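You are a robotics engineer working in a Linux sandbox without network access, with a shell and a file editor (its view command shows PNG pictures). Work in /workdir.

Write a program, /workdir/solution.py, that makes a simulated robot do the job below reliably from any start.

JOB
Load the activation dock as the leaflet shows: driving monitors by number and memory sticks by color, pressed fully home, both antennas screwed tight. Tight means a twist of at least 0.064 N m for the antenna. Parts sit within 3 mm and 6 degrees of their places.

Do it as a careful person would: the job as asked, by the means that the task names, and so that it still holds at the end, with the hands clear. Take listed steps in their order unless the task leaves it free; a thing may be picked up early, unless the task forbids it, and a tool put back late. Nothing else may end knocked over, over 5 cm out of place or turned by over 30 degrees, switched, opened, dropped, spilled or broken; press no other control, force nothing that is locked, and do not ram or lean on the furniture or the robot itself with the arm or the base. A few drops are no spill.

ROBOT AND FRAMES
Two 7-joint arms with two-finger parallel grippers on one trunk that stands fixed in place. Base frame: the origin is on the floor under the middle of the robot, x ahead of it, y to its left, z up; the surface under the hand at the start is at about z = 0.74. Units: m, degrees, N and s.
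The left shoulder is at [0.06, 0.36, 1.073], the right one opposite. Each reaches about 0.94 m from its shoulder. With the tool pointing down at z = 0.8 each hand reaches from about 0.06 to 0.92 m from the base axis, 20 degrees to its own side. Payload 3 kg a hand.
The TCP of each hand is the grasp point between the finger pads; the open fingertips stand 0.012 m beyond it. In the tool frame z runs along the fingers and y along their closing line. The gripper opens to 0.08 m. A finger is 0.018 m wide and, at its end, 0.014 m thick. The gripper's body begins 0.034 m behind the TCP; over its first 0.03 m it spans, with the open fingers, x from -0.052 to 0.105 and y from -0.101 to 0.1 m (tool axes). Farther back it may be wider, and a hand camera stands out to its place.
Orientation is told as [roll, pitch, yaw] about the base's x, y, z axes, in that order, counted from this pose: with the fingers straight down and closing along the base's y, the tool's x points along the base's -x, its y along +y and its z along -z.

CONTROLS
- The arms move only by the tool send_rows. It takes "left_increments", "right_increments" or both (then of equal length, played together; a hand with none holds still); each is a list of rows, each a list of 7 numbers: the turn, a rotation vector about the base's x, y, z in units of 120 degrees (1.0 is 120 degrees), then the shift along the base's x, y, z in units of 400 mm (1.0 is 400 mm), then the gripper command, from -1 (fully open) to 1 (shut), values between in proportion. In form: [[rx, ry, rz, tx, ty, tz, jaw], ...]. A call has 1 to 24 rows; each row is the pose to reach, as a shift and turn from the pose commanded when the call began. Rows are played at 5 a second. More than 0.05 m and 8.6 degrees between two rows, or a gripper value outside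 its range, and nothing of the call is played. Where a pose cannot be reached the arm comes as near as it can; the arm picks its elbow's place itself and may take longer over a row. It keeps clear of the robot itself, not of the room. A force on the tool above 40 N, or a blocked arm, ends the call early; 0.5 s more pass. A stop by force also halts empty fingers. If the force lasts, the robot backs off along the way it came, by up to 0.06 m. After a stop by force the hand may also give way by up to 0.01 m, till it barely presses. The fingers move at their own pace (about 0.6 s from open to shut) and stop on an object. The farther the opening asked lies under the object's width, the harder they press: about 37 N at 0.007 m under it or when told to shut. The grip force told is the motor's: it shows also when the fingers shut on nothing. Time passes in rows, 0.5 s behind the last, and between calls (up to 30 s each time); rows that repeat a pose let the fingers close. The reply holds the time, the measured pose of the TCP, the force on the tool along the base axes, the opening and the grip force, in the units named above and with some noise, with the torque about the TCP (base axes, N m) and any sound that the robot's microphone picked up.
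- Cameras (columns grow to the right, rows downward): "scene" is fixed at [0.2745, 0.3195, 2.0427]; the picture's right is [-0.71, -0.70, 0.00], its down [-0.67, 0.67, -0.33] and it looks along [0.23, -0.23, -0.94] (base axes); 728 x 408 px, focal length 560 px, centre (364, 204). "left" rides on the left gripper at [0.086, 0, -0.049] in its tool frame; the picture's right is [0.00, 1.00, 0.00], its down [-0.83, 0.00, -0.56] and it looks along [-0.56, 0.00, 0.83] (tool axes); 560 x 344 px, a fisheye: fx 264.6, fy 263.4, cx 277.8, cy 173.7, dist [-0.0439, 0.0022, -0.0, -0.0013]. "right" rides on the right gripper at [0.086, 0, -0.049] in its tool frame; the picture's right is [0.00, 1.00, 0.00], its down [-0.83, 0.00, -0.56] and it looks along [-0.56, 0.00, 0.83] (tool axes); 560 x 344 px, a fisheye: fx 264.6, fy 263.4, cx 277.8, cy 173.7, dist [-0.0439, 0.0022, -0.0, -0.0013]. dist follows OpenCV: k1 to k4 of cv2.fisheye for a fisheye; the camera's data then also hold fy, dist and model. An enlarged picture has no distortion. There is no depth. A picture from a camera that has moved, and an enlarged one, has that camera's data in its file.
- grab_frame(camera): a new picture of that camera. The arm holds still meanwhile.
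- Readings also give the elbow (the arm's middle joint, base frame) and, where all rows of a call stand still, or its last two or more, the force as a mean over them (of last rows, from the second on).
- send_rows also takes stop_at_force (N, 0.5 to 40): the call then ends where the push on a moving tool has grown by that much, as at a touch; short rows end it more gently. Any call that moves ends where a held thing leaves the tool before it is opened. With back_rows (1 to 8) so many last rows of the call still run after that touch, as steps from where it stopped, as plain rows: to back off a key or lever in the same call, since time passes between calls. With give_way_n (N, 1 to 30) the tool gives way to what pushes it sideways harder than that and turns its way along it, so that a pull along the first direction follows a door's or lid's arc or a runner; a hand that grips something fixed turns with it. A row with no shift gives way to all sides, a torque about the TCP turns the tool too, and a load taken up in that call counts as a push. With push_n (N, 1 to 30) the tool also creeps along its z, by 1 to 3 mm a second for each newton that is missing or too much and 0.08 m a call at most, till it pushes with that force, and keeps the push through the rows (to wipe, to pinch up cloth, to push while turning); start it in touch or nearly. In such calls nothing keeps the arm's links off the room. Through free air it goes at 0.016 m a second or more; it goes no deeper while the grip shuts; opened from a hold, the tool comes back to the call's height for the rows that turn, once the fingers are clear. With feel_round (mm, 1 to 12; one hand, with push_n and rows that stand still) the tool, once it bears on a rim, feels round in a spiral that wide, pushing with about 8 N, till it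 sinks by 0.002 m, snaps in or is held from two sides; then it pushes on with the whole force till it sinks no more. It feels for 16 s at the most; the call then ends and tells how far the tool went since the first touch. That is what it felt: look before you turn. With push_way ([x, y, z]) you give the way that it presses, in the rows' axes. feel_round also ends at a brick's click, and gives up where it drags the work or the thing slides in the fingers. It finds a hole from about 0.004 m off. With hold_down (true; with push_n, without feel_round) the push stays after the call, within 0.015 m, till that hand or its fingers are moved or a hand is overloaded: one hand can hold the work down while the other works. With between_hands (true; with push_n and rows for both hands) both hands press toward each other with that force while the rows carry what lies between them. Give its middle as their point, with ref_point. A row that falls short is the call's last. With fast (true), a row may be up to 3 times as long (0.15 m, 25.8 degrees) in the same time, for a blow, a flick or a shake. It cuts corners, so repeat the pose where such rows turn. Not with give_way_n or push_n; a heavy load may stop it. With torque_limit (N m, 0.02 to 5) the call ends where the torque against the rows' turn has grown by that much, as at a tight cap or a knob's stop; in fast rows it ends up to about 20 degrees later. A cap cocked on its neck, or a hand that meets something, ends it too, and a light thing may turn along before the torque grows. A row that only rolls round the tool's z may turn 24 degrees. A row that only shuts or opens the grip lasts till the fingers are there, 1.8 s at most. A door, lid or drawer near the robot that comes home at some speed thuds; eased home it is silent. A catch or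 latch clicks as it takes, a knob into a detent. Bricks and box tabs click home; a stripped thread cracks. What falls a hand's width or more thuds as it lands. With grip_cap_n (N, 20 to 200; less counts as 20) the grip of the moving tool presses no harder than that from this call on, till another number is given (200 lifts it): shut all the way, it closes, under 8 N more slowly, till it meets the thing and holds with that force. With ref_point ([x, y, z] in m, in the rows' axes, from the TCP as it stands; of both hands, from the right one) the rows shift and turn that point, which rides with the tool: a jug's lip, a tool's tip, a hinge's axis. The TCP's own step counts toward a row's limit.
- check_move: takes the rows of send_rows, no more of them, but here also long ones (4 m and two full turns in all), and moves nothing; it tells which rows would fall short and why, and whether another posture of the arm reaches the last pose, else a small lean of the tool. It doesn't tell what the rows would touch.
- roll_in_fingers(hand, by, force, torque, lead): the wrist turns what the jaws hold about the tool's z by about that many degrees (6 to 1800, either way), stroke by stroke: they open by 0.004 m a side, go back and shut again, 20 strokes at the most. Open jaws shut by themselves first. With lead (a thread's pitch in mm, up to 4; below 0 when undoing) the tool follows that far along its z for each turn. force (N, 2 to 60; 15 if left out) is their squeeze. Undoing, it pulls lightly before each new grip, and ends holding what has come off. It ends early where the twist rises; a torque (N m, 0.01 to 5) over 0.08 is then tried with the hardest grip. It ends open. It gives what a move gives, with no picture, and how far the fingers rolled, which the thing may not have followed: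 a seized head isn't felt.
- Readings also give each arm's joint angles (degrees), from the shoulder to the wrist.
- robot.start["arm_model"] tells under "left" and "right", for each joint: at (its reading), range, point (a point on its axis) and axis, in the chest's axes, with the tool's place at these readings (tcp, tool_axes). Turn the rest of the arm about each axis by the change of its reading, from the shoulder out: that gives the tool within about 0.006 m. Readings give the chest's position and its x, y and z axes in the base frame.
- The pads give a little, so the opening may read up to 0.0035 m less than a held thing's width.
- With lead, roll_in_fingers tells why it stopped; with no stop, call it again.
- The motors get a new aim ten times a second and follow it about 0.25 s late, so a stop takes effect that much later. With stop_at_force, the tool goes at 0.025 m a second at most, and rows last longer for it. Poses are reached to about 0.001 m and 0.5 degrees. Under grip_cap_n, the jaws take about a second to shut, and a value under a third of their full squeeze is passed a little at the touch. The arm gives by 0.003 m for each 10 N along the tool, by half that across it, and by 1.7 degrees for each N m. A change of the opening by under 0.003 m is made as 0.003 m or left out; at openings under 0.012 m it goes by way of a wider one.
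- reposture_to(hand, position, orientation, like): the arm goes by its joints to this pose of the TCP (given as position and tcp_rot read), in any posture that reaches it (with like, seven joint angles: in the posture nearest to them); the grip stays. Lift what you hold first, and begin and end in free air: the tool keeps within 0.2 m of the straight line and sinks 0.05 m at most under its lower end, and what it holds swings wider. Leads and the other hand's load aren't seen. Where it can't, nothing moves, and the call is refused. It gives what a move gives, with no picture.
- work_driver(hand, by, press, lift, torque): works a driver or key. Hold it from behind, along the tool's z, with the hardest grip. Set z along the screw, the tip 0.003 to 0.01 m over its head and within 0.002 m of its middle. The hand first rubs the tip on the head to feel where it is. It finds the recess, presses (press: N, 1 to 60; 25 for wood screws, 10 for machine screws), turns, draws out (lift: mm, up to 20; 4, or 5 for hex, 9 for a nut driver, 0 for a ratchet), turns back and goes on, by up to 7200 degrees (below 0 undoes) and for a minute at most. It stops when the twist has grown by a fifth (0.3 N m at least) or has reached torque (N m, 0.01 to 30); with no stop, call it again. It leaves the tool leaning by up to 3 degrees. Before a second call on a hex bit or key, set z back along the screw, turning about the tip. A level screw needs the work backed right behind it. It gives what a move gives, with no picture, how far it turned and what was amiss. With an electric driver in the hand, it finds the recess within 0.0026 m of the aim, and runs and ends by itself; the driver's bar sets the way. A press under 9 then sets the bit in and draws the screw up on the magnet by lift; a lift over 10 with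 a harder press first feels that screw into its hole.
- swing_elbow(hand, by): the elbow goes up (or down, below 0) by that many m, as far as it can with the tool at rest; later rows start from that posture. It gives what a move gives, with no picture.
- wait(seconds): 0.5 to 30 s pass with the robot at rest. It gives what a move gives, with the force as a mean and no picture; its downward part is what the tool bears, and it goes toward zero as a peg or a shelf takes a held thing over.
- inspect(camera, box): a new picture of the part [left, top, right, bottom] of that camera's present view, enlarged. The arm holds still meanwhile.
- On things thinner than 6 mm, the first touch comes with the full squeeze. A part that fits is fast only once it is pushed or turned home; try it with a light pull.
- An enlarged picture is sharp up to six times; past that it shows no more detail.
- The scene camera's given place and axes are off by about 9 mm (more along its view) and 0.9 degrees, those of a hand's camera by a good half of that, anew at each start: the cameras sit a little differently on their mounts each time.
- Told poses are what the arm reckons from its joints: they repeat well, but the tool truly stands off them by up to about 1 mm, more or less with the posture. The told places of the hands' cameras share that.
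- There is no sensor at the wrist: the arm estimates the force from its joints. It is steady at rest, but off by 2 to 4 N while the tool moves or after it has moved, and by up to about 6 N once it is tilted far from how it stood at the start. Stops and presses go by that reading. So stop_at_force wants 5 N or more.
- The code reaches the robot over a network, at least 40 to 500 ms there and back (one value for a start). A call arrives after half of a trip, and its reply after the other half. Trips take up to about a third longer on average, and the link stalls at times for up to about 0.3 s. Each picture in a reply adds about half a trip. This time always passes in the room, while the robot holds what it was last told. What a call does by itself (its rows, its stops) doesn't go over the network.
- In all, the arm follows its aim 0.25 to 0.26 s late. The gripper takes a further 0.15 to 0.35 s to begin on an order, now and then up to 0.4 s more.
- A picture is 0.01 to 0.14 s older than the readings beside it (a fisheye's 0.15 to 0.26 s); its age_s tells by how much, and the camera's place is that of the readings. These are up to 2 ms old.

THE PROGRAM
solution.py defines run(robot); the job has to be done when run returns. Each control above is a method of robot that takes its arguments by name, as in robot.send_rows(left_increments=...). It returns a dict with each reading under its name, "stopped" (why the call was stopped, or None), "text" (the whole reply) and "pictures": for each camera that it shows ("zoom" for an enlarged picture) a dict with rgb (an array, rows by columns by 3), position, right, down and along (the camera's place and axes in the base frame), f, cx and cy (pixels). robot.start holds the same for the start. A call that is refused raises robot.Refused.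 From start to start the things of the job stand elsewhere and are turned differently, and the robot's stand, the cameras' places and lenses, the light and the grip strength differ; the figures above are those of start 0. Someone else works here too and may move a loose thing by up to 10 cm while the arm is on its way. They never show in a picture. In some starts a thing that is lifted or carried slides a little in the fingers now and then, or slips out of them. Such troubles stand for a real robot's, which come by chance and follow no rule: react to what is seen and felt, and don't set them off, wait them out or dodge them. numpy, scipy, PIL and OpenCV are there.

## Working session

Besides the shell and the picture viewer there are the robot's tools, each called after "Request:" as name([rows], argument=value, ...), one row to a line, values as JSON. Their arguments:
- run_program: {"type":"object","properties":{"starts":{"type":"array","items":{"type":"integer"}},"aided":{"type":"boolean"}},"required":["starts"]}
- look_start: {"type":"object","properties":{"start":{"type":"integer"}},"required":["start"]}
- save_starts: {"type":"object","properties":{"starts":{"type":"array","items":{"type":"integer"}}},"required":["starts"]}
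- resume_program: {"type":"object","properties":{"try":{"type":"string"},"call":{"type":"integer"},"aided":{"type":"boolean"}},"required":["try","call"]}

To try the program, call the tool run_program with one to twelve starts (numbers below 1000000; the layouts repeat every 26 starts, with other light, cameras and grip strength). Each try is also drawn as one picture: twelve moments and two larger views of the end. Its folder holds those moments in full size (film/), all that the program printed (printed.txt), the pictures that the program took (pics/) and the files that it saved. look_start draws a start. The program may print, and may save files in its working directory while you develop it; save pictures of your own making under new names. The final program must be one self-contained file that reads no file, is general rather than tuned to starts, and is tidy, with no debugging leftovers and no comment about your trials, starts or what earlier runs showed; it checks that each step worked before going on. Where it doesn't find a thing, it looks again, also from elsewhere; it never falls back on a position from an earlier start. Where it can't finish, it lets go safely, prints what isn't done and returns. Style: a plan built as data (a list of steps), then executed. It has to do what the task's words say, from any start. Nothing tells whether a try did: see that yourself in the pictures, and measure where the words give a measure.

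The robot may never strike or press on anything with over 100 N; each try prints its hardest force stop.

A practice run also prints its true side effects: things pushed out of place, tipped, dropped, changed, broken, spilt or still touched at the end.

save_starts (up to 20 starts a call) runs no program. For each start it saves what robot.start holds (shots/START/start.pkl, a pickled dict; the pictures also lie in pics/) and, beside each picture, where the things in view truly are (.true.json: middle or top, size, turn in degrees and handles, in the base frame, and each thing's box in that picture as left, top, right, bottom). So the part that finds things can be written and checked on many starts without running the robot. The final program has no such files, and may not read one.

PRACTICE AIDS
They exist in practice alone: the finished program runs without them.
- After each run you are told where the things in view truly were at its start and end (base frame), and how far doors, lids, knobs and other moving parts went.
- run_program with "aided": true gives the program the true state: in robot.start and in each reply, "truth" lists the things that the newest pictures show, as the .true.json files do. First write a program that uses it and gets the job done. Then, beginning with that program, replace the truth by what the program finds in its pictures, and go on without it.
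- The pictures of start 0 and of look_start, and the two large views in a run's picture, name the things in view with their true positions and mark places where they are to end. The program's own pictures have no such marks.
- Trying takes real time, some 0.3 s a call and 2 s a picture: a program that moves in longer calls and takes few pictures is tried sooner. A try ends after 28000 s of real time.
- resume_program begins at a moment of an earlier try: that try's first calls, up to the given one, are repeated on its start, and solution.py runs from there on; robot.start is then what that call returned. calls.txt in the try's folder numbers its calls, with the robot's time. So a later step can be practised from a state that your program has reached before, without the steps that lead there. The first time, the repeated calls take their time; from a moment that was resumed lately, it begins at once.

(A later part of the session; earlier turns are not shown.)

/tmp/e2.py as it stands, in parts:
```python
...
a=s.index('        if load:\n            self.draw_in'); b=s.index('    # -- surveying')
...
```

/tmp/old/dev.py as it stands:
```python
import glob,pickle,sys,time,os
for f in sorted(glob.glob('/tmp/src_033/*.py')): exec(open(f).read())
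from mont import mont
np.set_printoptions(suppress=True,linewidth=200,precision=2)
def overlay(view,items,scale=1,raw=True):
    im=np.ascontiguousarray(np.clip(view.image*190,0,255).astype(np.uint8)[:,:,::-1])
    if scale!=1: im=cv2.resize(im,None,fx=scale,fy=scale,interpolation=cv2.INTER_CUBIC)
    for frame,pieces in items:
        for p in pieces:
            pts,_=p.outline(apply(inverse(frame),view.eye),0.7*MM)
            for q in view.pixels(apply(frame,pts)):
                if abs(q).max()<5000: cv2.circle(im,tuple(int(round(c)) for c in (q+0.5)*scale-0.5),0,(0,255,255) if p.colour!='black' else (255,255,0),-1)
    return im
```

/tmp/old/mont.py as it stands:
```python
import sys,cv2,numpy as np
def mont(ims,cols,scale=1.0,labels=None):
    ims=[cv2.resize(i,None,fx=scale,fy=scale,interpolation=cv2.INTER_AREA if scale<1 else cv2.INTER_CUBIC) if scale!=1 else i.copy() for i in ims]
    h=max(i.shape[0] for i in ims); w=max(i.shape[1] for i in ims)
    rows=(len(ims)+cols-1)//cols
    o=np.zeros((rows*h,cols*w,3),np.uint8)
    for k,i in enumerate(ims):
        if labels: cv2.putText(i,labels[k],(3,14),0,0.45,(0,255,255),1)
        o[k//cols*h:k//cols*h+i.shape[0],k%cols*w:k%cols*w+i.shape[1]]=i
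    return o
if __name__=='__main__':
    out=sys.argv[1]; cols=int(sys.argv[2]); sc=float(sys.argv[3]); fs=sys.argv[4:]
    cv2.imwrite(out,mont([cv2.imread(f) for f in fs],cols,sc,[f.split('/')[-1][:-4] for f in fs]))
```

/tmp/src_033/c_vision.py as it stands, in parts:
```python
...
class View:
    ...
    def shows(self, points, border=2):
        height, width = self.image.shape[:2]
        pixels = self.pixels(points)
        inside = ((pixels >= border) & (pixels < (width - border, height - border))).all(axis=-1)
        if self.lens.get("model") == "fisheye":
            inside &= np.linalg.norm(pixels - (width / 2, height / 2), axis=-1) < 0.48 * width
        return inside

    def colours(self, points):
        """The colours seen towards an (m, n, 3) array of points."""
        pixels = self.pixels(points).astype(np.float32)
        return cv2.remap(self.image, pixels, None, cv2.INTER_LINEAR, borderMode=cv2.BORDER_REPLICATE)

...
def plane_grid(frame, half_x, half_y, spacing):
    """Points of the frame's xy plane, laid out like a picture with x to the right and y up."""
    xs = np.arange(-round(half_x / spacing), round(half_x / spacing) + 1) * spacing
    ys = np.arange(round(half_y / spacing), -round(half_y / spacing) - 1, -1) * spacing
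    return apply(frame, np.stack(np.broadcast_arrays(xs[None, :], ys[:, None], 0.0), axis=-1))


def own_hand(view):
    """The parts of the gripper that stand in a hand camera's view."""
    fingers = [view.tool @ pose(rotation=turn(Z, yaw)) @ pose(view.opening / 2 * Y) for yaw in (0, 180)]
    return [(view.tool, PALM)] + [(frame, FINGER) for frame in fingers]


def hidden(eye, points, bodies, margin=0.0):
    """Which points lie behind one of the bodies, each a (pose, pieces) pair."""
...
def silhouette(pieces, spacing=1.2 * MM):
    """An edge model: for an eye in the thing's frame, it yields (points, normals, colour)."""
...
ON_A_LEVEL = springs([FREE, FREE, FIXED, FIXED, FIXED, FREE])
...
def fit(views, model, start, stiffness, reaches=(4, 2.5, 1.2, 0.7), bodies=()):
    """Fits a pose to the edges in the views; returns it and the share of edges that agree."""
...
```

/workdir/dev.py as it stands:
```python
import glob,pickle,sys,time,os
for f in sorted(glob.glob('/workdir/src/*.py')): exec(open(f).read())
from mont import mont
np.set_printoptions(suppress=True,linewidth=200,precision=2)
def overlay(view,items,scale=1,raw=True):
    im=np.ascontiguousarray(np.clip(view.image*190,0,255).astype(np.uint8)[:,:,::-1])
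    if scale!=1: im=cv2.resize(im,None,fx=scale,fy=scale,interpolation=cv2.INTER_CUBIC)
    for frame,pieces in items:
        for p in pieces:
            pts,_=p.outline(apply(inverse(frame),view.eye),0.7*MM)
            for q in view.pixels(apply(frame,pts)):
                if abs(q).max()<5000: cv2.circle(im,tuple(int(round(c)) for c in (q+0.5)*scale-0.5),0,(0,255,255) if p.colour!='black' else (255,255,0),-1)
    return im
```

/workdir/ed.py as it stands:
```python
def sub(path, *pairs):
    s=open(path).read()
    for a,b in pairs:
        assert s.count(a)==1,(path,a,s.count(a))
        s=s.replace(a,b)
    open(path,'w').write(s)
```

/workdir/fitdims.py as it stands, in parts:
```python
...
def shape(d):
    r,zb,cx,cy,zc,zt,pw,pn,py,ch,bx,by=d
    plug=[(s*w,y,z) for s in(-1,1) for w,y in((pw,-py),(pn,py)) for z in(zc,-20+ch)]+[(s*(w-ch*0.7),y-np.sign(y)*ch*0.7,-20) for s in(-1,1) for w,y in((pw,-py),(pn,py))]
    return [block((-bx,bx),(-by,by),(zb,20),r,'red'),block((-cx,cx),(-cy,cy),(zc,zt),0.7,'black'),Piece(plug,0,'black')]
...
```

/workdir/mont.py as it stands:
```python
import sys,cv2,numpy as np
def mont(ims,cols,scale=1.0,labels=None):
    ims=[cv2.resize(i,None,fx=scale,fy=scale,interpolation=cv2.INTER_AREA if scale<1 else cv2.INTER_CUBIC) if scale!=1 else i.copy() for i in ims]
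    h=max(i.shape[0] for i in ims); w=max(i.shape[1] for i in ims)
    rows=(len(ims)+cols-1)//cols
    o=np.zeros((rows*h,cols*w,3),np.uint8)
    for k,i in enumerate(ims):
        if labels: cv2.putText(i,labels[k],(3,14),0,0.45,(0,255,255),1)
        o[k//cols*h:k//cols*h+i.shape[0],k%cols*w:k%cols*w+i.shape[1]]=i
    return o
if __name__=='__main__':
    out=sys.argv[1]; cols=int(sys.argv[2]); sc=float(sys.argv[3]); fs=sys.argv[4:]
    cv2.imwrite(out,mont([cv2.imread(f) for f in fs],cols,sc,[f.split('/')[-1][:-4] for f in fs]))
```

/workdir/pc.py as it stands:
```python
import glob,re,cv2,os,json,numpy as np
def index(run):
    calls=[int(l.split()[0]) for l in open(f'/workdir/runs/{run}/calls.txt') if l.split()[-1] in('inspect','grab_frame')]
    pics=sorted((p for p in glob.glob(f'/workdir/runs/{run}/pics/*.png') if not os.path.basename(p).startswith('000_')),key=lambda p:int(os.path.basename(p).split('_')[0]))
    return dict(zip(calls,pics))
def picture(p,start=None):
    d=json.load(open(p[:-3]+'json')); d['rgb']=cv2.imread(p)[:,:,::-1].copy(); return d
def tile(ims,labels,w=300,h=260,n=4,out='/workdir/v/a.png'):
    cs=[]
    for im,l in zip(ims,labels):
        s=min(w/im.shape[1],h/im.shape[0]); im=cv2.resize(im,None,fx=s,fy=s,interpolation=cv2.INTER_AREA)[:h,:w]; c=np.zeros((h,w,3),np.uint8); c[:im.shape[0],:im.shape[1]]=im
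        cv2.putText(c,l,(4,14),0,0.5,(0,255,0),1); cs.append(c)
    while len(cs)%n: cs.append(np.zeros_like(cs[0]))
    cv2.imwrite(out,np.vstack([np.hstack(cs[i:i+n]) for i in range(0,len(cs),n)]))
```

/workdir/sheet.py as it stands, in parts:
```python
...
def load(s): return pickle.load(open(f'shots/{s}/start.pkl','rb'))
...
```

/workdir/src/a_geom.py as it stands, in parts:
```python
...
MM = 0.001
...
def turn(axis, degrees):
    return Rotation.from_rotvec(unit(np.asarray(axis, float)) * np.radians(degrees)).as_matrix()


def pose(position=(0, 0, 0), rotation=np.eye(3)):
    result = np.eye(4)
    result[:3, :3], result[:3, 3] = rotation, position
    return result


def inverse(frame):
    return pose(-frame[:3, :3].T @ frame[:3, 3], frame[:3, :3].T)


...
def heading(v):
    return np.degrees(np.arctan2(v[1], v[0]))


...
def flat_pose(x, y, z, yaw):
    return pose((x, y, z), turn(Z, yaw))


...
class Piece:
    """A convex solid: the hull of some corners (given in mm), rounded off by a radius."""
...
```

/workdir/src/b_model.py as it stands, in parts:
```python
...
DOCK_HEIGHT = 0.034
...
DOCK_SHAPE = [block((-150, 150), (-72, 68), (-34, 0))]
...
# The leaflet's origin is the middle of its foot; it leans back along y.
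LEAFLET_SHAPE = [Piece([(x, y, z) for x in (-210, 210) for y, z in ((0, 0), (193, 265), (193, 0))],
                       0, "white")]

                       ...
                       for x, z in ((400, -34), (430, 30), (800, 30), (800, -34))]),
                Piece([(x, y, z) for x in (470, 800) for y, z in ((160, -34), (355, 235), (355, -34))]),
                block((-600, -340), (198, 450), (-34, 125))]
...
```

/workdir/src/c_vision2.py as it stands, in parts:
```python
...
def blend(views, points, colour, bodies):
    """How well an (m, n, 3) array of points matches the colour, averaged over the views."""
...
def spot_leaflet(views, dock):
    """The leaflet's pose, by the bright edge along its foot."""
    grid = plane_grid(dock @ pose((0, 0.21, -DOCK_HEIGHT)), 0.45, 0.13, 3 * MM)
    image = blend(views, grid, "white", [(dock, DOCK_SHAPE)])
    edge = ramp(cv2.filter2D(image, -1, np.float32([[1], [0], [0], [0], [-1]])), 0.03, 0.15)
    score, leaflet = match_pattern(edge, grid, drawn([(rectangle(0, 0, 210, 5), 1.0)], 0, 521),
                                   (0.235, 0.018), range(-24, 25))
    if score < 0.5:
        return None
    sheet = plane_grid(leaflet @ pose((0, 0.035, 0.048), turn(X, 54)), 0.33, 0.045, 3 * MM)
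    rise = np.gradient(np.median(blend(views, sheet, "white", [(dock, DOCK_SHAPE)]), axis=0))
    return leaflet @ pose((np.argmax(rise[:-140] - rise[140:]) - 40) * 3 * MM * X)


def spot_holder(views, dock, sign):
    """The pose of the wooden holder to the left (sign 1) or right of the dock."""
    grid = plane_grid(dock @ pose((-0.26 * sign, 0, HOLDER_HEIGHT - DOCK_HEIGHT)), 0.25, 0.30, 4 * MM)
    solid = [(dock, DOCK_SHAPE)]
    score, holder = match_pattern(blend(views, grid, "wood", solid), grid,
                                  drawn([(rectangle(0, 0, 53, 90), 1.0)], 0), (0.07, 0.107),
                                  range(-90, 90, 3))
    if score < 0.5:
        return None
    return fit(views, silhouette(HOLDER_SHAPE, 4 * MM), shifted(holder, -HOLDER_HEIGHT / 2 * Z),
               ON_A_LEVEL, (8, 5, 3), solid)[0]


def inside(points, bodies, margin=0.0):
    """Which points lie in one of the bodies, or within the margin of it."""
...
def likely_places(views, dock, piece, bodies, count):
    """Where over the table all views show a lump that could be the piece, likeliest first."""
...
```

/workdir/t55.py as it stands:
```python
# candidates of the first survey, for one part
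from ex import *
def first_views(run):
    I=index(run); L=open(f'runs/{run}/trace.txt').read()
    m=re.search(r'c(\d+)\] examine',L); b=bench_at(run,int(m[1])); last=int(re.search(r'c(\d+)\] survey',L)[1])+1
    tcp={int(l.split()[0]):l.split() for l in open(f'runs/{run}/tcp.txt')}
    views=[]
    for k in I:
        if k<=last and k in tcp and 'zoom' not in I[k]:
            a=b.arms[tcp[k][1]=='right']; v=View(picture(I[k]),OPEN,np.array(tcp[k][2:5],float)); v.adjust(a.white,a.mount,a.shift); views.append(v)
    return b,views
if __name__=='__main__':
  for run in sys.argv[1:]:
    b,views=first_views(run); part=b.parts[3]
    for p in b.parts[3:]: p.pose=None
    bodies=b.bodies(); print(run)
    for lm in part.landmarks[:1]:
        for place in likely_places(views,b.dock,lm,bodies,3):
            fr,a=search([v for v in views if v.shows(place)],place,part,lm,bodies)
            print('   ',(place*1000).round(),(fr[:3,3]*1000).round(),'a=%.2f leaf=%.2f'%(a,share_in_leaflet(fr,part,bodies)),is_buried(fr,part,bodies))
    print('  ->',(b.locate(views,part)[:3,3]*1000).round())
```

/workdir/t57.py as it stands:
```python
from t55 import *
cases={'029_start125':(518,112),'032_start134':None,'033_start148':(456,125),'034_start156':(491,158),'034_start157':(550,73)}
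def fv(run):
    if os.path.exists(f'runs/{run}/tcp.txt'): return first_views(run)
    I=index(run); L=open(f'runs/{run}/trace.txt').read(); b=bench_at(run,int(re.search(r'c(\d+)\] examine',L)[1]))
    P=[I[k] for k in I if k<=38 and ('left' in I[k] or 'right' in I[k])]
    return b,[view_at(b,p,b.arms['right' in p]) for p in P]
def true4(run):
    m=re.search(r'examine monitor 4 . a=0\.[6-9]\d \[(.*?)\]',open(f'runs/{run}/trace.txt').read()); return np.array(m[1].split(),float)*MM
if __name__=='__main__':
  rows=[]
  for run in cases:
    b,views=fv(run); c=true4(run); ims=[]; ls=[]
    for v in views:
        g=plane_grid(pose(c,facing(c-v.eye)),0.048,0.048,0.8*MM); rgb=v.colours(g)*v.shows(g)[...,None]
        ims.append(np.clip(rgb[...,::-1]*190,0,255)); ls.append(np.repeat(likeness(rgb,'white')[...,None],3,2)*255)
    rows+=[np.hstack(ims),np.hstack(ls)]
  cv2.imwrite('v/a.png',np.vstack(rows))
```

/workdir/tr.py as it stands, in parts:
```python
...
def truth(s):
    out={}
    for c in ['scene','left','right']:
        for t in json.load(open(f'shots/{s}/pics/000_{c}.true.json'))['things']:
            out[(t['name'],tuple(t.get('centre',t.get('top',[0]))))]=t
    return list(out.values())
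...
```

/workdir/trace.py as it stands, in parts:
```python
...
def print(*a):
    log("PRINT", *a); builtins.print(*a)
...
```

View /workdir/v/a.png

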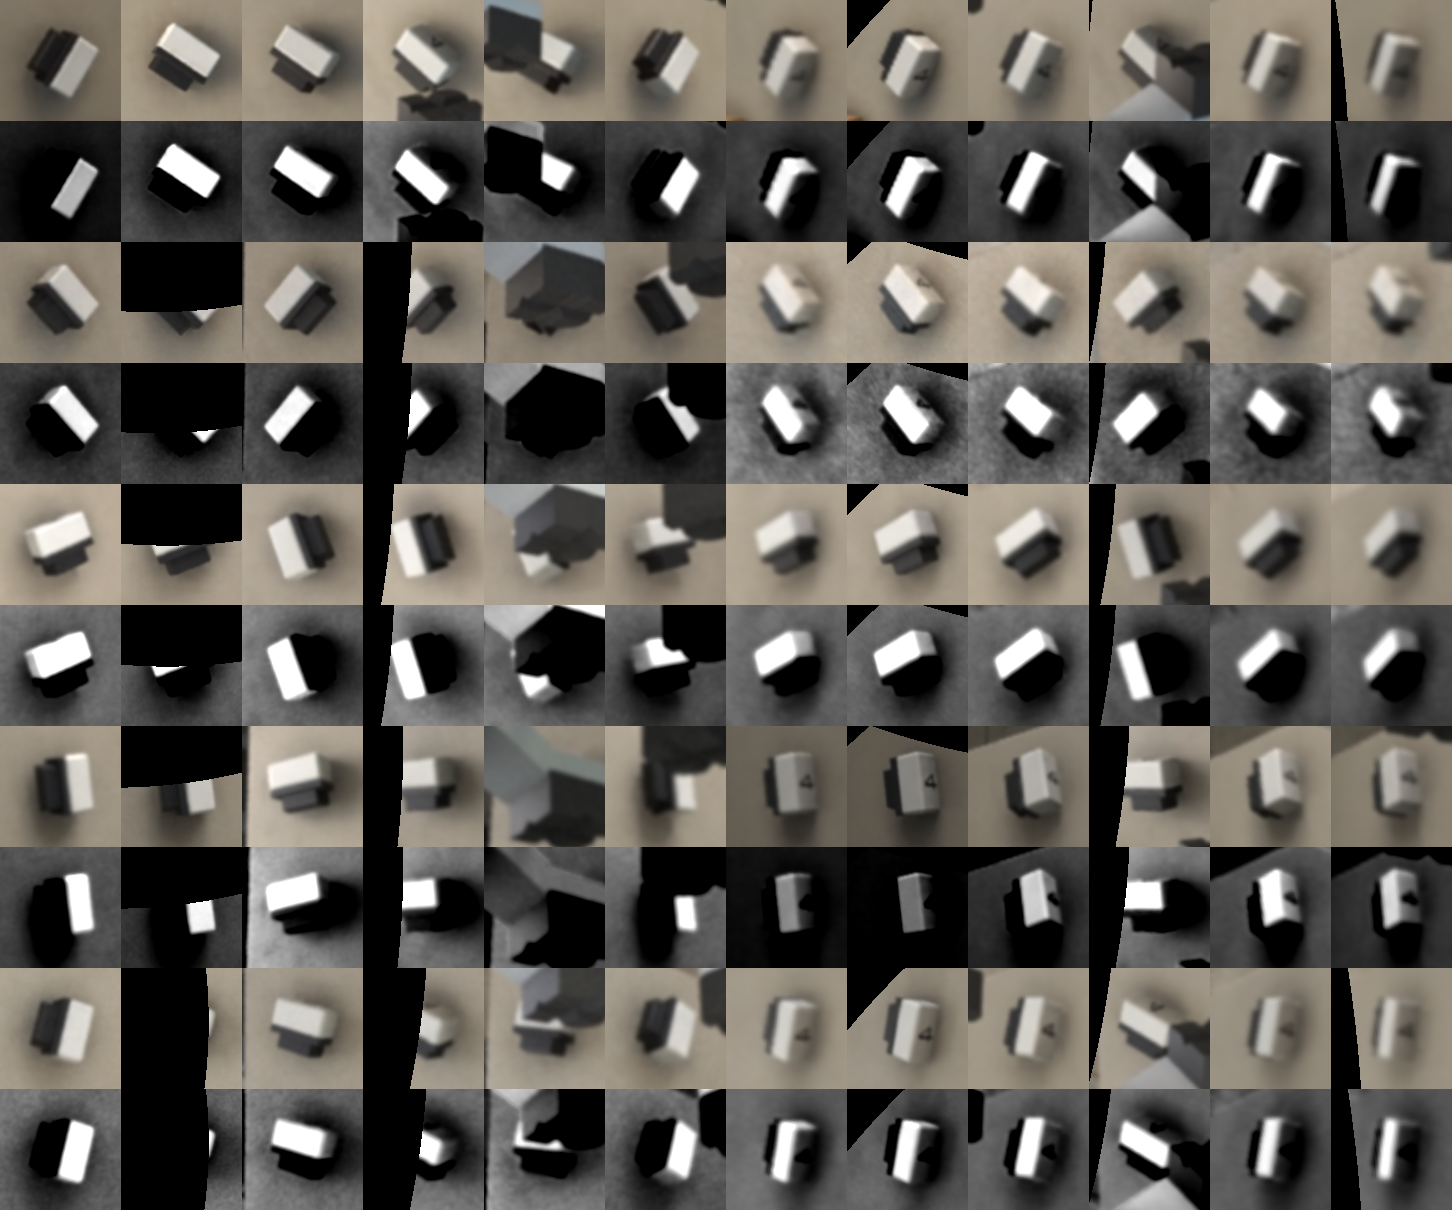

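```bash
cd /workdir; cat > t58.py <<'E'
from t57 import *
import dev
out=[]
for run in cases:
    b,views=fv(run); c=true4(run); part=b.parts[3]
    for p in b.parts[3:]: p.pose=None
    bodies=b.bodies(); piece=part.shape[0]
    grid=np.array([plane_grid(b.dock@pose((0.04,0,l*MM-DOCK_HEIGHT)),0.39,0.26,5*MM) for l in (6,16,28,40,52,64)])
    raw=np.array([blend(views,l,'white',bodies) for l in grid])
    share=np.array([cv2.morphologyEx(r,cv2.MORPH_TOPHAT,np.ones((13,13))) for r in raw])*~inside(grid,bodies,3*MM)
    near=np.linalg.norm(grid-c,axis=-1)<0.03
    print(run,'true',share[near].max().round(2),raw[near].max().round(2),[((p*1000).round().tolist(),float(share[np.linalg.norm(grid-p,axis=-1)<1e-6][0].round(2))) for p in likely_places(views,b.dock,piece,bodies,6)])
    out.append(np.hstack([raw[1],raw[2],share.max(axis=0)]))
cv2.imwrite('v/a.png',cv2.resize(np.uint8(np.clip(np.vstack(out)*255,0,255)),None,fx=2.5,fy=2.5))
E
python3 t58.py
```

```text
029_start125 true 0.89 0.92 [([529.0, 115.0, 756.0], 0.8899999856948853), ([659.0, -430.0, 756.0], 0.8199999928474426), ([899.0, 255.0, 768.0], 0.6000000238418579), ([634.0, 115.0, 780.0], 0.5799999833106995), ([709.0, 120.0, 780.0], 0.5699999928474426), ([689.0, 65.0, 780.0], 0.5400000214576721)]
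032_start134 true 0.83 0.95 [([618.0, 210.0, 780.0], 0.9399999976158142), ([443.0, 124.0, 756.0], 0.8299999833106995), ([638.0, 115.0, 780.0], 0.7099999785423279), ([658.0, 170.0, 780.0], 0.7099999785423279), ([638.0, 45.0, 780.0], 0.6800000071525574), ([573.0, -25.0, 780.0], 0.6800000071525574)]
033_start148 true 0.71 0.98 [([658.0, 175.0, 780.0], 0.7699999809265137), ([609.0, -385.0, 768.0], 0.7699999809265137), ([639.0, -25.0, 780.0], 0.7599999904632568), ([638.0, 45.0, 780.0], 0.75), ([824.0, -160.0, 756.0], 0.7300000190734863), ([638.0, 115.0, 780.0], 0.7200000286102295)]
034_start156 true 0.65 0.85 [([657.0, -334.0, 756.0], 0.7599999904632568), ([872.0, 336.0, 756.0], 0.6700000166893005), ([497.0, 146.0, 756.0], 0.6499999761581421), ([912.0, 341.0, 804.0], 0.5699999928474426), ([847.0, 311.0, 780.0], 0.49000000953674316), ([937.0, 386.0, 756.0], 0.47999998927116394)]
034_start157 true 0.84 0.94 [([557.0, 69.0, 756.0], 0.8399999737739563), ([712.0, -486.0, 780.0], 0.8100000023841858), ([877.0, -176.0, 756.0], 0.7300000190734863), ([757.0, 74.0, 780.0], 0.6899999976158142), ([737.0, -126.0, 780.0], 0.6600000262260437), ([672.0, -126.0, 780.0], 0.6499999761581421)]
```

View /workdir/v/a.png

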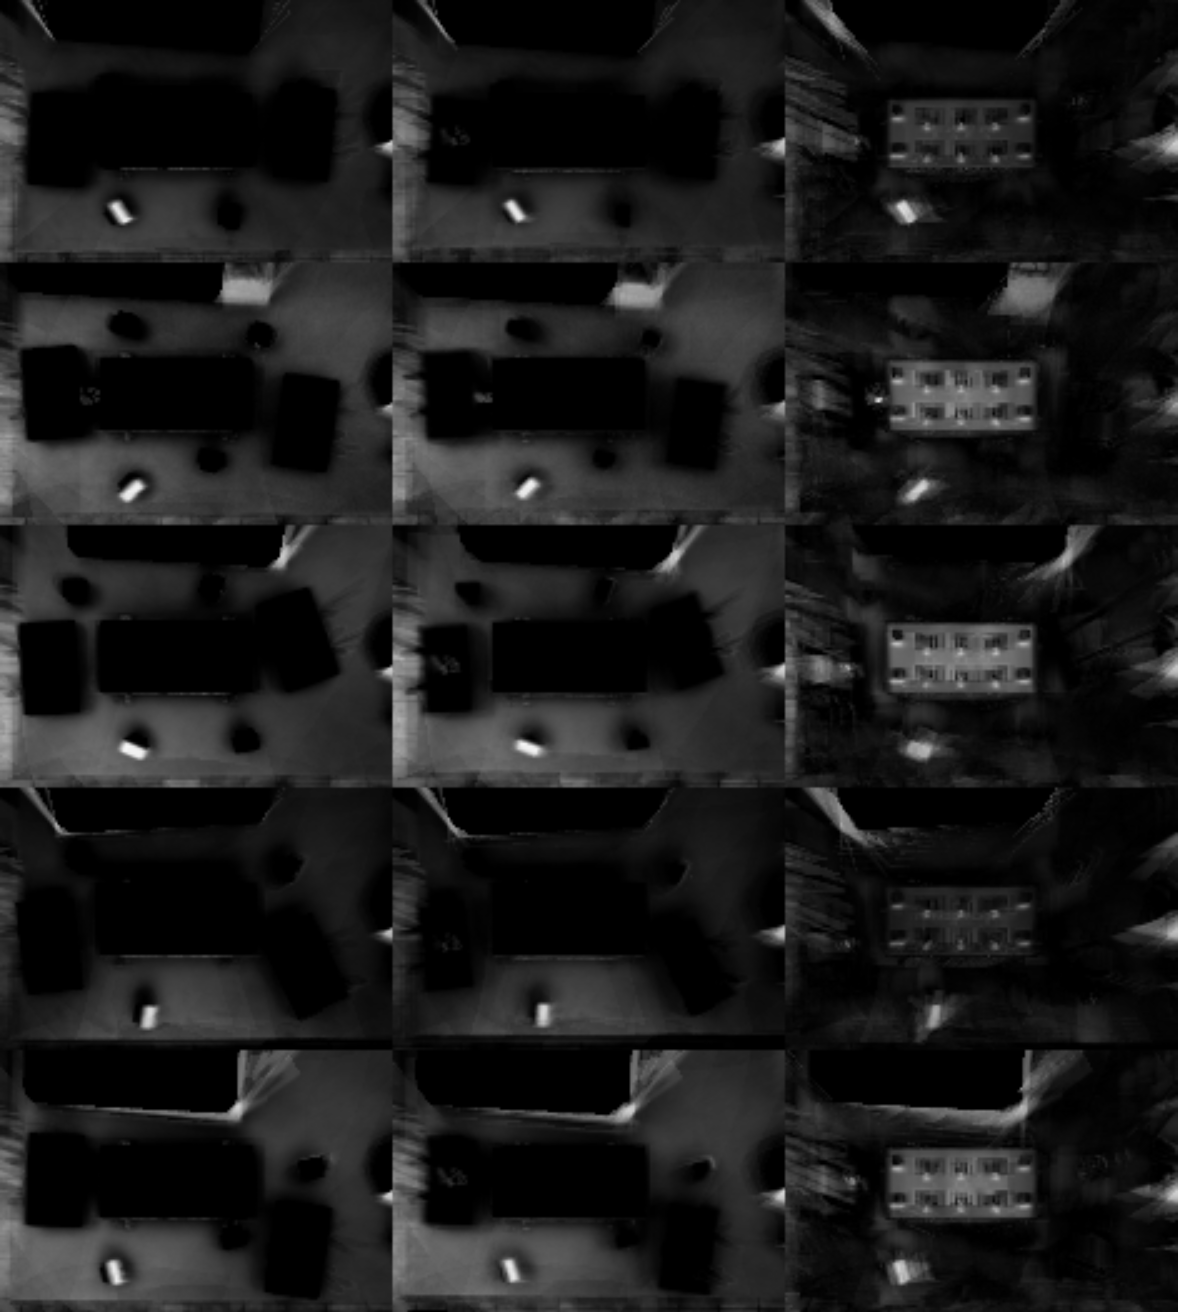

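```bash
cd /workdir; cat tr.py; cat > t59.py <<'E'
from ex import *
from tr import truth
for f in sorted(glob.glob('runs/02[469]_start*/trace.txt')+glob.glob('runs/03*_start*/trace.txt')):
    run=f.split('/')[1]; s=int(run.split('start')[1])%26
    T=[t for t in truth(s) if t['name']=='leaflet']
    if not T: print(run,'no truth'); continue
    t=T[0]; tf=flat_pose(*t['centre'],t['yaw'])@pose((0,-0.0965,-0.133)); last=None; o=[]
    for p in sorted(glob.glob(f'runs/{run}/state_*.pkl'),key=lambda p:int(p.split('_')[-1][:-4])):
        fr=pickle.load(open(p,'rb'))['fixtures'].get('leaflet')
        if fr is None or (last is not None and np.allclose(fr,last)): continue
        last=fr; d=inverse(tf)@fr; o.append((round(d[0,3]*1000),round(d[1,3]*1000),round(heading(d[:3,0]))))
    if np.abs(o).max()>9: print(run,s,o)
E
python3 t59.py
```

```text
import json,glob,sys
def truth(s):
    out={}
    for c in ['scene','left','right']:
        for t in json.load(open(f'shots/{s}/pics/000_{c}.true.json'))['things']:
            out[(t['name'],tuple(t.get('centre',t.get('top',[0]))))]=t
    return list(out.values())
if __name__=='__main__':
  from sheet import load
  for s in range(26):
    d=load(s)
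    print('---',s,d['left_position'],d['right_position'],d['pictures']['scene']['position'])
    for t in sorted(truth(s),key=lambda t:t['name']):
        if t['name'] in('driving monitor','plug-in holder','leaflet') or 'dock' in t['name'] :
            if t['name']=='driving monitor' and t['tilt']==0 and t['centre'][2]>0.765: continue
            print('   ',t['name'],t['centre'],t['yaw'],t['tilt'], t['size'] if t['name'] not in('driving monitor','plug-in holder') else '')
024_start53 1 [(-17, 7, 1), (-17, 9, 1), (-2, 6, 1), (-18, 12, 1), (-17, 6, 1), (-20, 9, 1), (-2, 6, 1), (-18, 12, 1)]
024_start54 no truth
024_start55 no truth
024_start58 no truth
024_start59 no truth
024_start61 no truth
024_start64 no truth
024_start65 no truth
024_start72 no truth
024_start73 no truth
024_start75 no truth
024_start77 25 [(-30, 10, -2), (1, 12, -3)]
026_start100 no truth
026_start102 no truth
026_start78 no truth
026_start83 no truth
026_start86 no truth
026_start88 no truth
026_start89 11 [(-14, 9, 2), (13, 10, 2), (-14, 9, 2), (13, 10, 2)]
026_start92 no truth
026_start93 no truth
026_start94 no truth
026_start95 no truth
029_start105 1 [(-21, 11, 1), (-18, 11, 1)]
029_start106 no truth
029_start107 no truth
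029_start110 no truth
029_start111 no truth
029_start113 no truth
029_start116 no truth
029_start117 no truth
029_start124 no truth
029_start125 no truth
029_start127 no truth
029_start129 25 [(-99, 5, 0)]
032_start117 no truth
032_start130 no truth
032_start131 1 [(-20, 8, 0), (-23, 8, 0), (10, 8, 0)]
032_start132 no truth
032_start133 no truth
032_start134 4 [(-99, 5, 0)]
032_start135 no truth
032_start136 no truth
032_start137 no truth
032_start138 no truth
032_start9026 4 [(-105, 5, 0)]
032_start9029 no truth
033_start139 no truth
033_start140 no truth
033_start141 11 [(-10, 9, 2)]
033_start142 no truth
033_start143 no truth
033_start144 no truth
033_start145 no truth
033_start146 no truth
033_start147 no truth
033_start148 no truth
033_start149 no truth
033_start150 no truth
034_start145 no truth
034_start151 no truth
034_start152 no truth
034_start153 no truth
034_start154 no truth
034_start155 25 [(9, 11, -2), (-18, 12, -2)]
034_start156 no truth
034_start157 1 [(-13, 12, 2)]
034_start158 no truth
034_start159 no truth
034_start160 4 [(-13, 6, 0)]
034_start161 no truth
```

```bash
cd /workdir; cat > t60.py <<'E'
from t57 import *
out=[]
for run in sys.argv[1:]:
    b,views=fv(run); dock=b.dock; leaflet=b.fixtures['leaflet'][0]
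    sheet=plane_grid(leaflet@pose((0,0.035,0.048),turn(X,54)),0.40,0.075,3*MM)
    im=blend(views,sheet,'white',[(dock,DOCK_SHAPE)])
    grid=plane_grid(leaflet,0.40,0.06,3*MM); g=blend(views,grid,'white',[(dock,DOCK_SHAPE)])
    o=np.vstack([im,g]); o[:,[133-70,133+70]]*=np.arange(len(o))[:,None]%6<3
    out.append(o)
while len(out)%2: out.append(0*out[0])
cv2.imwrite('v/a.png',cv2.resize(np.uint8(np.clip(np.vstack([np.hstack(out[i:i+2]) for i in range(0,len(out),2)])*220,0,255)),None,fx=3,fy=3))
E
python3 t60.py 029_start129 032_start134 032_start9026 034_start160 034_start157 034_start155 034_start156 033_start148
```

```text
(no output)
```

View /workdir/v/a.png

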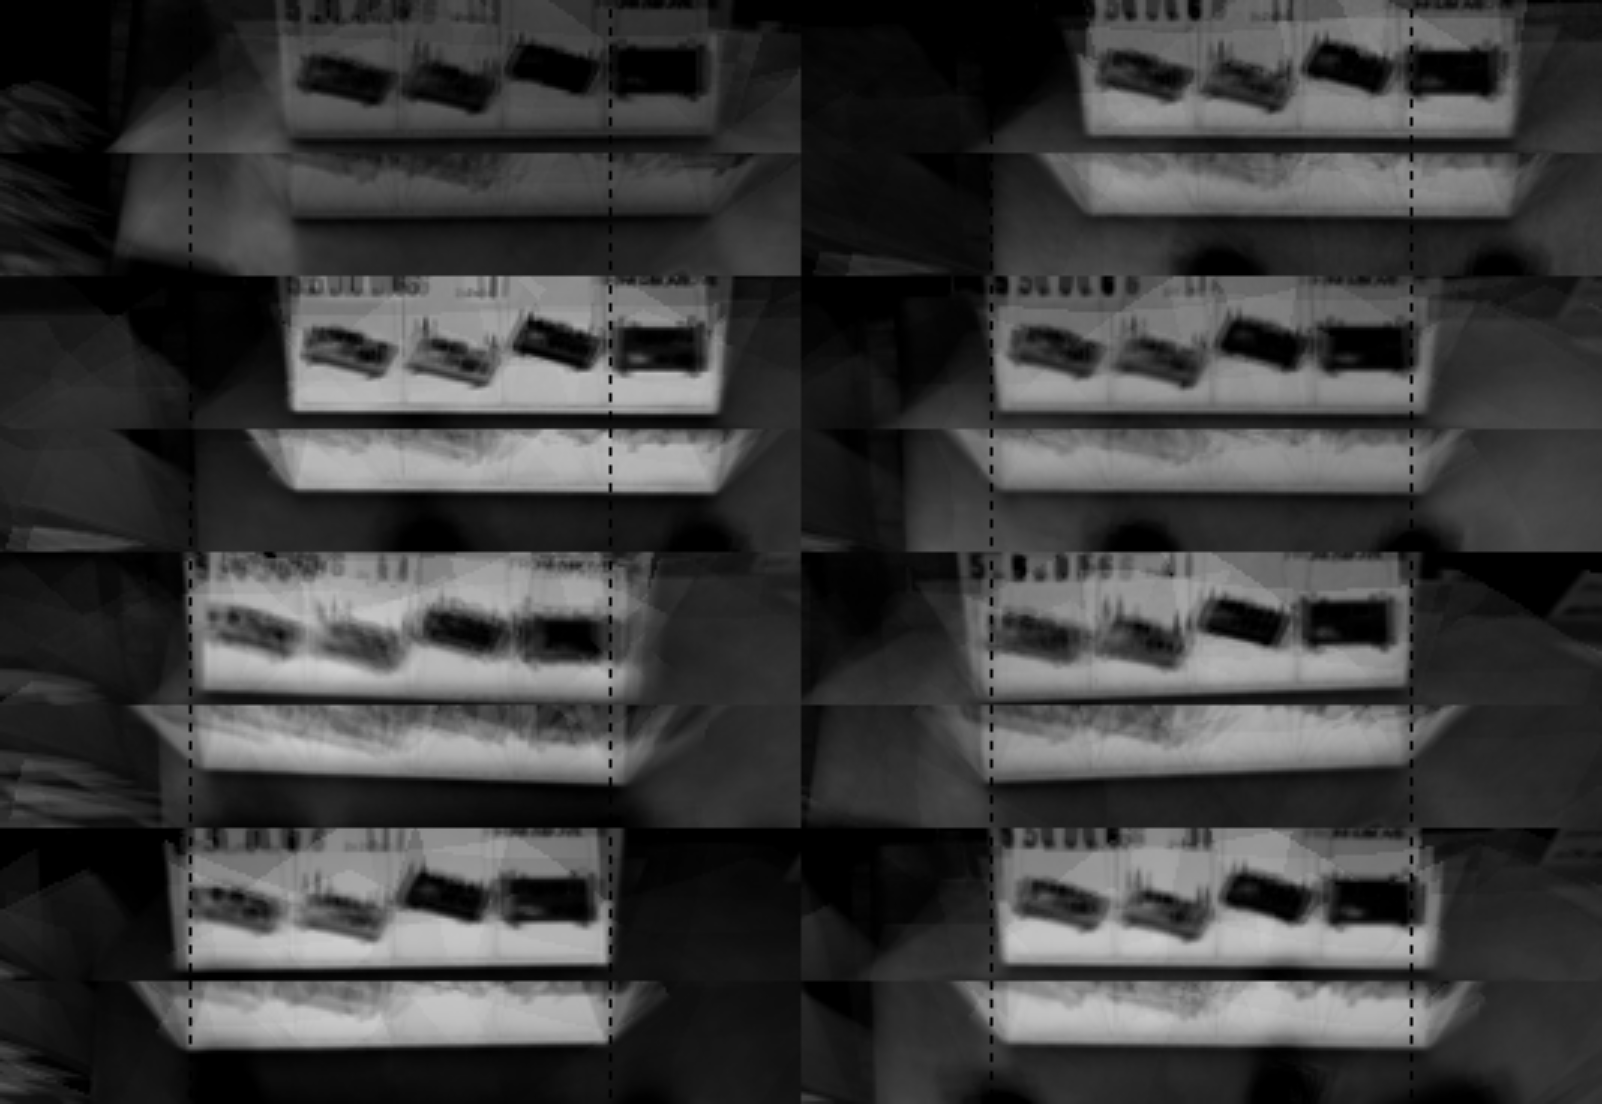

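```bash
cd /workdir; cat > t61.py <<'E'
from t57 import *
from tr import truth
out=[]
for run in ['034_start160','034_start155']:
    b,views=fv(run); dock=b.dock; s=int(run.split('start')[1])%26
    t=[t for t in truth(s) if t['name']=='leaflet'][0]; print(t)
    tf=flat_pose(*t['centre'],t['yaw'])@pose((0,-t['size'][1]/2,0.74-t['centre'][2]))
    row=[]
    for y0,lean in ((0,54),(4,60),(4,63),(4,66)):
        sheet=plane_grid(tf@pose((0,y0*MM,0),turn(X,lean))@pose((0,0.15,0)),0.25,0.17,1.5*MM)
        tot=sum(v.colours(sheet)*v.shows(sheet)[...,None]*~hidden(v.eye,sheet.reshape(-1,3),own_hand(v)).reshape(sheet.shape[:2])[...,None] for v in views)
        n=sum(v.shows(sheet)*~hidden(v.eye,sheet.reshape(-1,3),own_hand(v)).reshape(sheet.shape[:2]) for v in views)
        im=np.ascontiguousarray(np.uint8(np.clip(tot/(n[...,None]+1e-3)*170,0,255))[...,::-1]); im[::4,[167-140,167+140]]=(0,255,0); im[[113+100,113-98],::4]=(0,255,0)
        row.append(im)
    out.append(np.hstack(row))
cv2.imwrite('v/a.png',cv2.resize(np.vstack(out),None,fx=1.4,fy=1.4))
E
python3 t61.py
```

```text
{'name': 'leaflet', 'centre': [0.925, 0.064, 0.873], 'size': [0.42, 0.193, 0.265], 'yaw': -93.0, 'tilt': 0, 'foot_top_z': [0.74, 1.005], 'box': [327, 218, 516, 364]}
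{'name': 'leaflet', 'centre': [0.927, 0.017, 0.873], 'size': [0.42, 0.193, 0.265], 'yaw': -81.0, 'tilt': 0, 'foot_top_z': [0.74, 1.005], 'box': [302, 209, 509, 373]}
```

View /workdir/v/a.png

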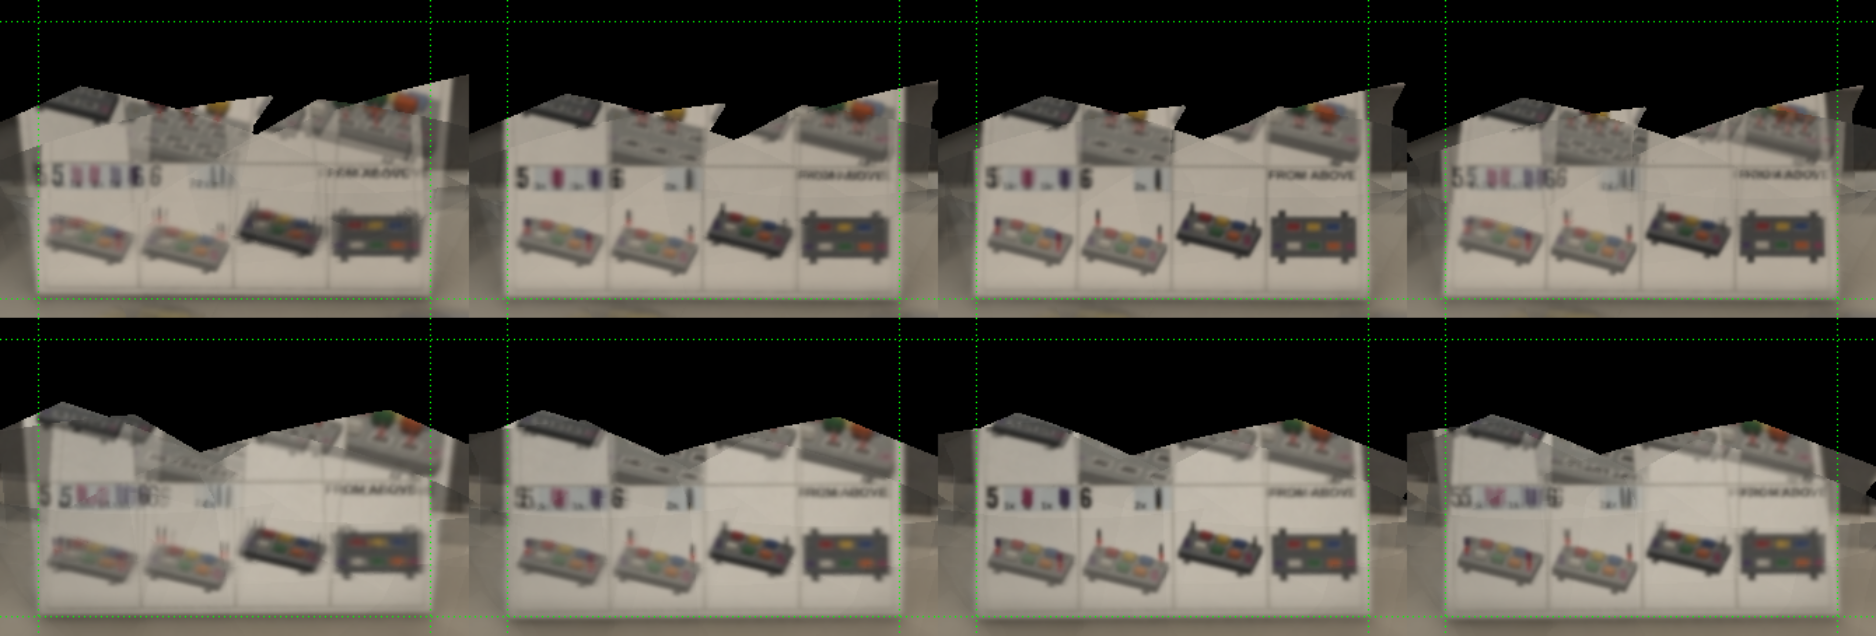

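```bash
cd /workdir; cat > /tmp/e4.py <<'E'
from ed import sub
sub('src/b_model.py', ('''LEAFLET_SHAPE = [Piece([(x, y, z) for x in (-210, 210) for y, z in ((0, 0), (193, 265), (193, 0))],
                       0, "white")]''','''LEAFLET_SHAPE = [Piece([(x, y, z) for x in (-210, 210) for y, z in ((0, 0), (141, 265), (189, 0))],
                       0, "white")]
LEAFLET_LEAN = 62'''),
('((160, -34), (355, 235), (355, -34))','((160, -34), (300, 235), (360, -34))'))
sub('src/c_vision2.py', ('''    sheet = plane_grid(leaflet @ pose((0, 0.035, 0.048), turn(X, 54)), 0.33, 0.045, 3 * MM)
    rise = np.gradient(np.median(blend(views, sheet, "white", [(dock, DOCK_SHAPE)]), axis=0))
    return leaflet @ pose((np.argmax(rise[:-140] - rise[140:]) - 40) * 3 * MM * X)
''','''    hem = plane_grid(leaflet @ pose(rotation=turn(X, LEAFLET_LEAN)) @ pose(0.018 * Y), 0.33, 0.009, 3 * MM)
    brightness = blend(views, hem, "white", solid).mean(axis=0)
    rise = np.convolve(brightness, (1, 1, 1, 0, -1, -1, -1), "same")
    rough = leaflet @ pose((np.argmax((rise[:-140] - rise[140:])[3:-3]) - 37) * 3 * MM * X)
    return fit(views, silhouette(LEAFLET_SHAPE, 5 * MM), rough, ON_A_LEVEL, (16, 10, 6, 4), solid)[0]
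'''),
('''    image = blend(views, grid, "white", [(dock, DOCK_SHAPE)])
''','''    solid = [(dock, DOCK_SHAPE)]
    image = blend(views, grid, "white", solid)
'''),('''"""The leaflet's pose, by the bright edge along its foot."""''','''"""The leaflet's pose, by the bright edge along its foot and the ends of its blank hem."""'''))
E
python3 - < /tmp/e4.py; cat > t62.py <<'E'
from t57 import *
from tr import truth
import dev
runs=[f.split('/')[1] for f in sorted(glob.glob('runs/02[69]_start*/trace.txt')+glob.glob('runs/03*_start*/trace.txt'))]
runs.sort(key=lambda r:int(r.split('start')[1])%26)
_f=dev.fit; G={}
def ff(v,m,st,*a): r=_f(v,m,st,*a); G['d']=inverse(r[0])@st; G['a']=r[1]; return r
dev.fit=ff
for run in runs[int(sys.argv[1])::2]:
    s=int(run.split('start')[1])%26; b,views=fv(run); fr=spot_leaflet(views,b.dock)
    T=[t for t in truth(s) if t['name']=='leaflet']; e=''
    def sh(d): return (round(d[0,3]*1000),round(d[1,3]*1000),round(float(heading(d[:3,0])),1))
    if fr is None: print(s,run,None); continue
    if T: t=T[0]; e=sh(inverse(flat_pose(*t['centre'],t['yaw'])@pose((0,-0.0925,-0.133)))@fr)
    print('%02d'%s,run,sh(inverse(b.dock)@fr),'rough',sh(G['d']),'a=%.2f'%G['a'],'true err',e,flush=True)
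E
(python3 t62.py 0 > /tmp/a.txt 2>&1 & python3 t62.py 1 > /tmp/b.txt 2>&1; wait); sort /tmp/a.txt /tmp/b.txt
```

```text
00 026_start78 (-29, 192, 4.1) rough (-1, 0, -0.1) a=0.63 true err 
00 032_start130 (-30, 191, 3.9) rough (0, 1, 0.1) a=0.80 true err 
00 034_start156 (-31, 190, 3.9) rough (1, 4, -0.9) a=0.81 true err 
01 029_start105 (-80, 145, -5.2) rough (-1, 7, 1.2) a=0.80 true err (-1, 0, -0.3)
01 032_start131 (-80, 146, -5.3) rough (-1, 4, 0.3) a=0.70 true err (-1, 0, -0.4)
01 034_start157 (-80, 145, -5.2) rough (-1, 7, 1.2) a=0.82 true err (0, -2, -0.2)
02 029_start106 (-30, 164, -2.1) rough (0, 1, 0.1) a=0.76 true err 
02 032_start132 (-30, 164, -2.2) rough (0, 1, 0.2) a=0.81 true err 
02 034_start158 (-30, 164, -2.1) rough (0, 1, 0.1) a=0.79 true err 
03 029_start107 (-30, 189, -1.8) rough (0, 0, -0.2) a=0.83 true err 
03 032_start133 (-29, 189, -1.8) rough (-1, 0, -0.2) a=0.82 true err 
03 034_start159 (-29, 189, -1.9) rough (-1, 3, -0.1) a=0.79 true err 
04 026_start82 (-24, 199, -3.4) rough (0, 2, 0.4) a=0.83 true err (1, 0, -0.5)
04 032_start134 (-24, 200, -3.4) rough (0, 1, 0.4) a=0.82 true err (0, 0, -0.4)
04 032_start9026 (-24, 199, -3.4) rough (0, 1, 0.4) a=0.87 true err (0, 0, -0.5)
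04 034_start160 (-24, 200, -3.5) rough (0, 1, 0.5) a=0.81 true err (0, 1, -0.4)
05 026_start83 (22, 170, 2.8) rough (2, 1, 0.2) a=0.79 true err 
05 032_start135 (22, 170, 2.8) rough (2, 1, 0.2) a=0.78 true err 
05 034_start161 (23, 170, 2.7) rough (1, 1, 0.3) a=0.80 true err 
06 029_start110 (114, 181, 2.8) rough (-3, 2, 0.2) a=0.78 true err 
06 032_start136 (113, 181, 2.7) rough (1, 2, 0.3) a=0.79 true err 
07 029_start111 (106, 205, 1.6) rough (0, 2, 0.4) a=0.76 true err 
07 032_start137 (106, 204, 1.3) rough (-1, 3, -0.3) a=0.82 true err 
07 032_start9029 (106, 204, 1.5) rough (-1, 3, -0.5) a=0.86 true err 
08 026_start86 (-73, 189, 1.3) rough (1, 3, -0.3) a=0.84 true err 
08 032_start138 (-74, 189, 1.3) rough (2, 3, -0.3) a=0.84 true err 
09 029_start113 (-1, 204, -3.4) rough (1, 1, 0.4) a=0.84 true err 
09 033_start139 (0, 204, -3.3) rough (0, 3, -0.7) a=0.84 true err 
10 026_start88 (107, 190, 10.7) rough (3, 6, -1.7) a=0.80 true err 
10 033_start140 (108, 189, 10.6) rough (2, 6, -2.6) a=0.82 true err 
11 026_start89 (-78, 190, -7.9) rough (-4, 6, 1.9) a=0.79 true err (-1, -1, 0.1)
11 033_start141 (-78, 190, -7.8) rough (-1, 7, 2.8) a=0.82 true err (0, -1, 0.3)
12 029_start116 (-11, 201, -8.8) rough (-2, 6, 1.8) a=0.85 true err 
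12 033_start142 (-11, 201, -8.8) rough (-2, 5, 1.8) a=0.79 true err 
13 029_start117 (81, 196, 6.0) rough (0, 1, 0.0) a=0.51 true err 
13 032_start117 (81, 196, 6.1) rough (0, 1, -0.1) a=0.79 true err 
13 033_start143 (80, 195, 5.9) rough (1, 5, -0.9) a=0.83 true err 
14 026_start92 (17, 181, 0.3) rough (-2, 2, 0.7) a=0.80 true err 
14 033_start144 (17, 180, 0.3) rough (-2, 0, -0.3) a=0.80 true err 
15 026_start93 (71, 196, 4.4) rough (2, 2, -0.4) a=0.84 true err 
15 033_start145 (71, 196, 4.5) rough (2, 4, -0.5) a=0.83 true err 
15 034_start145 (71, 196, 4.5) rough (1, 4, -0.5) a=0.82 true err 
16 026_start94 (28, 196, 9.2) rough (3, 5, -2.2) a=0.85 true err 
16 033_start146 (28, 196, 9.2) rough (3, 5, -2.2) a=0.83 true err 
17 026_start95 (94, 192, -7.5) rough (-1, 5, 1.5) a=0.81 true err 
17 033_start147 (94, 191, -7.5) rough (-1, 2, 0.5) a=0.82 true err 
18 033_start148 (9, 198, -3.7) rough (0, 3, 0.7) a=0.82 true err 
19 033_start149 (-50, 196, 9.7) rough (0, 6, -1.7) a=0.81 true err 
20 029_start124 (65, 213, 5.6) rough (-2, 3, 0.4) a=0.63 true err 
20 033_start150 (66, 211, 5.4) rough (0, 4, -1.4) a=0.88 true err 
21 029_start125 (-51, 182, -4.3) rough (-1, 1, 0.3) a=0.84 true err 
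21 034_start151 (-50, 182, -4.3) rough (-1, 1, 0.3) a=0.84 true err 
22 026_start100 (84, 171, -1.0) rough (0, 0, -0.0) a=0.80 true err 
22 034_start152 (84, 170, -0.9) rough (0, 1, -0.1) a=0.81 true err 
23 029_start127 (-104, 172, -0.5) rough (-1, 2, 0.5) a=0.86 true err 
23 034_start153 (-104, 172, -0.5) rough (-1, 2, -0.5) a=0.82 true err 
24 026_start102 (85, 182, 11.5) rough (1, 7, -2.5) a=0.85 true err 
24 034_start154 (85, 182, 11.5) rough (2, 2, -0.5) a=0.84 true err 
25 029_start129 (43, 203, 9.5) rough (2, 2, -0.5) a=0.67 true err (2, -1, 0.4)
25 034_start155 (45, 203, 9.4) rough (2, 7, -2.4) a=0.82 true err (2, 0, 0.5)
```

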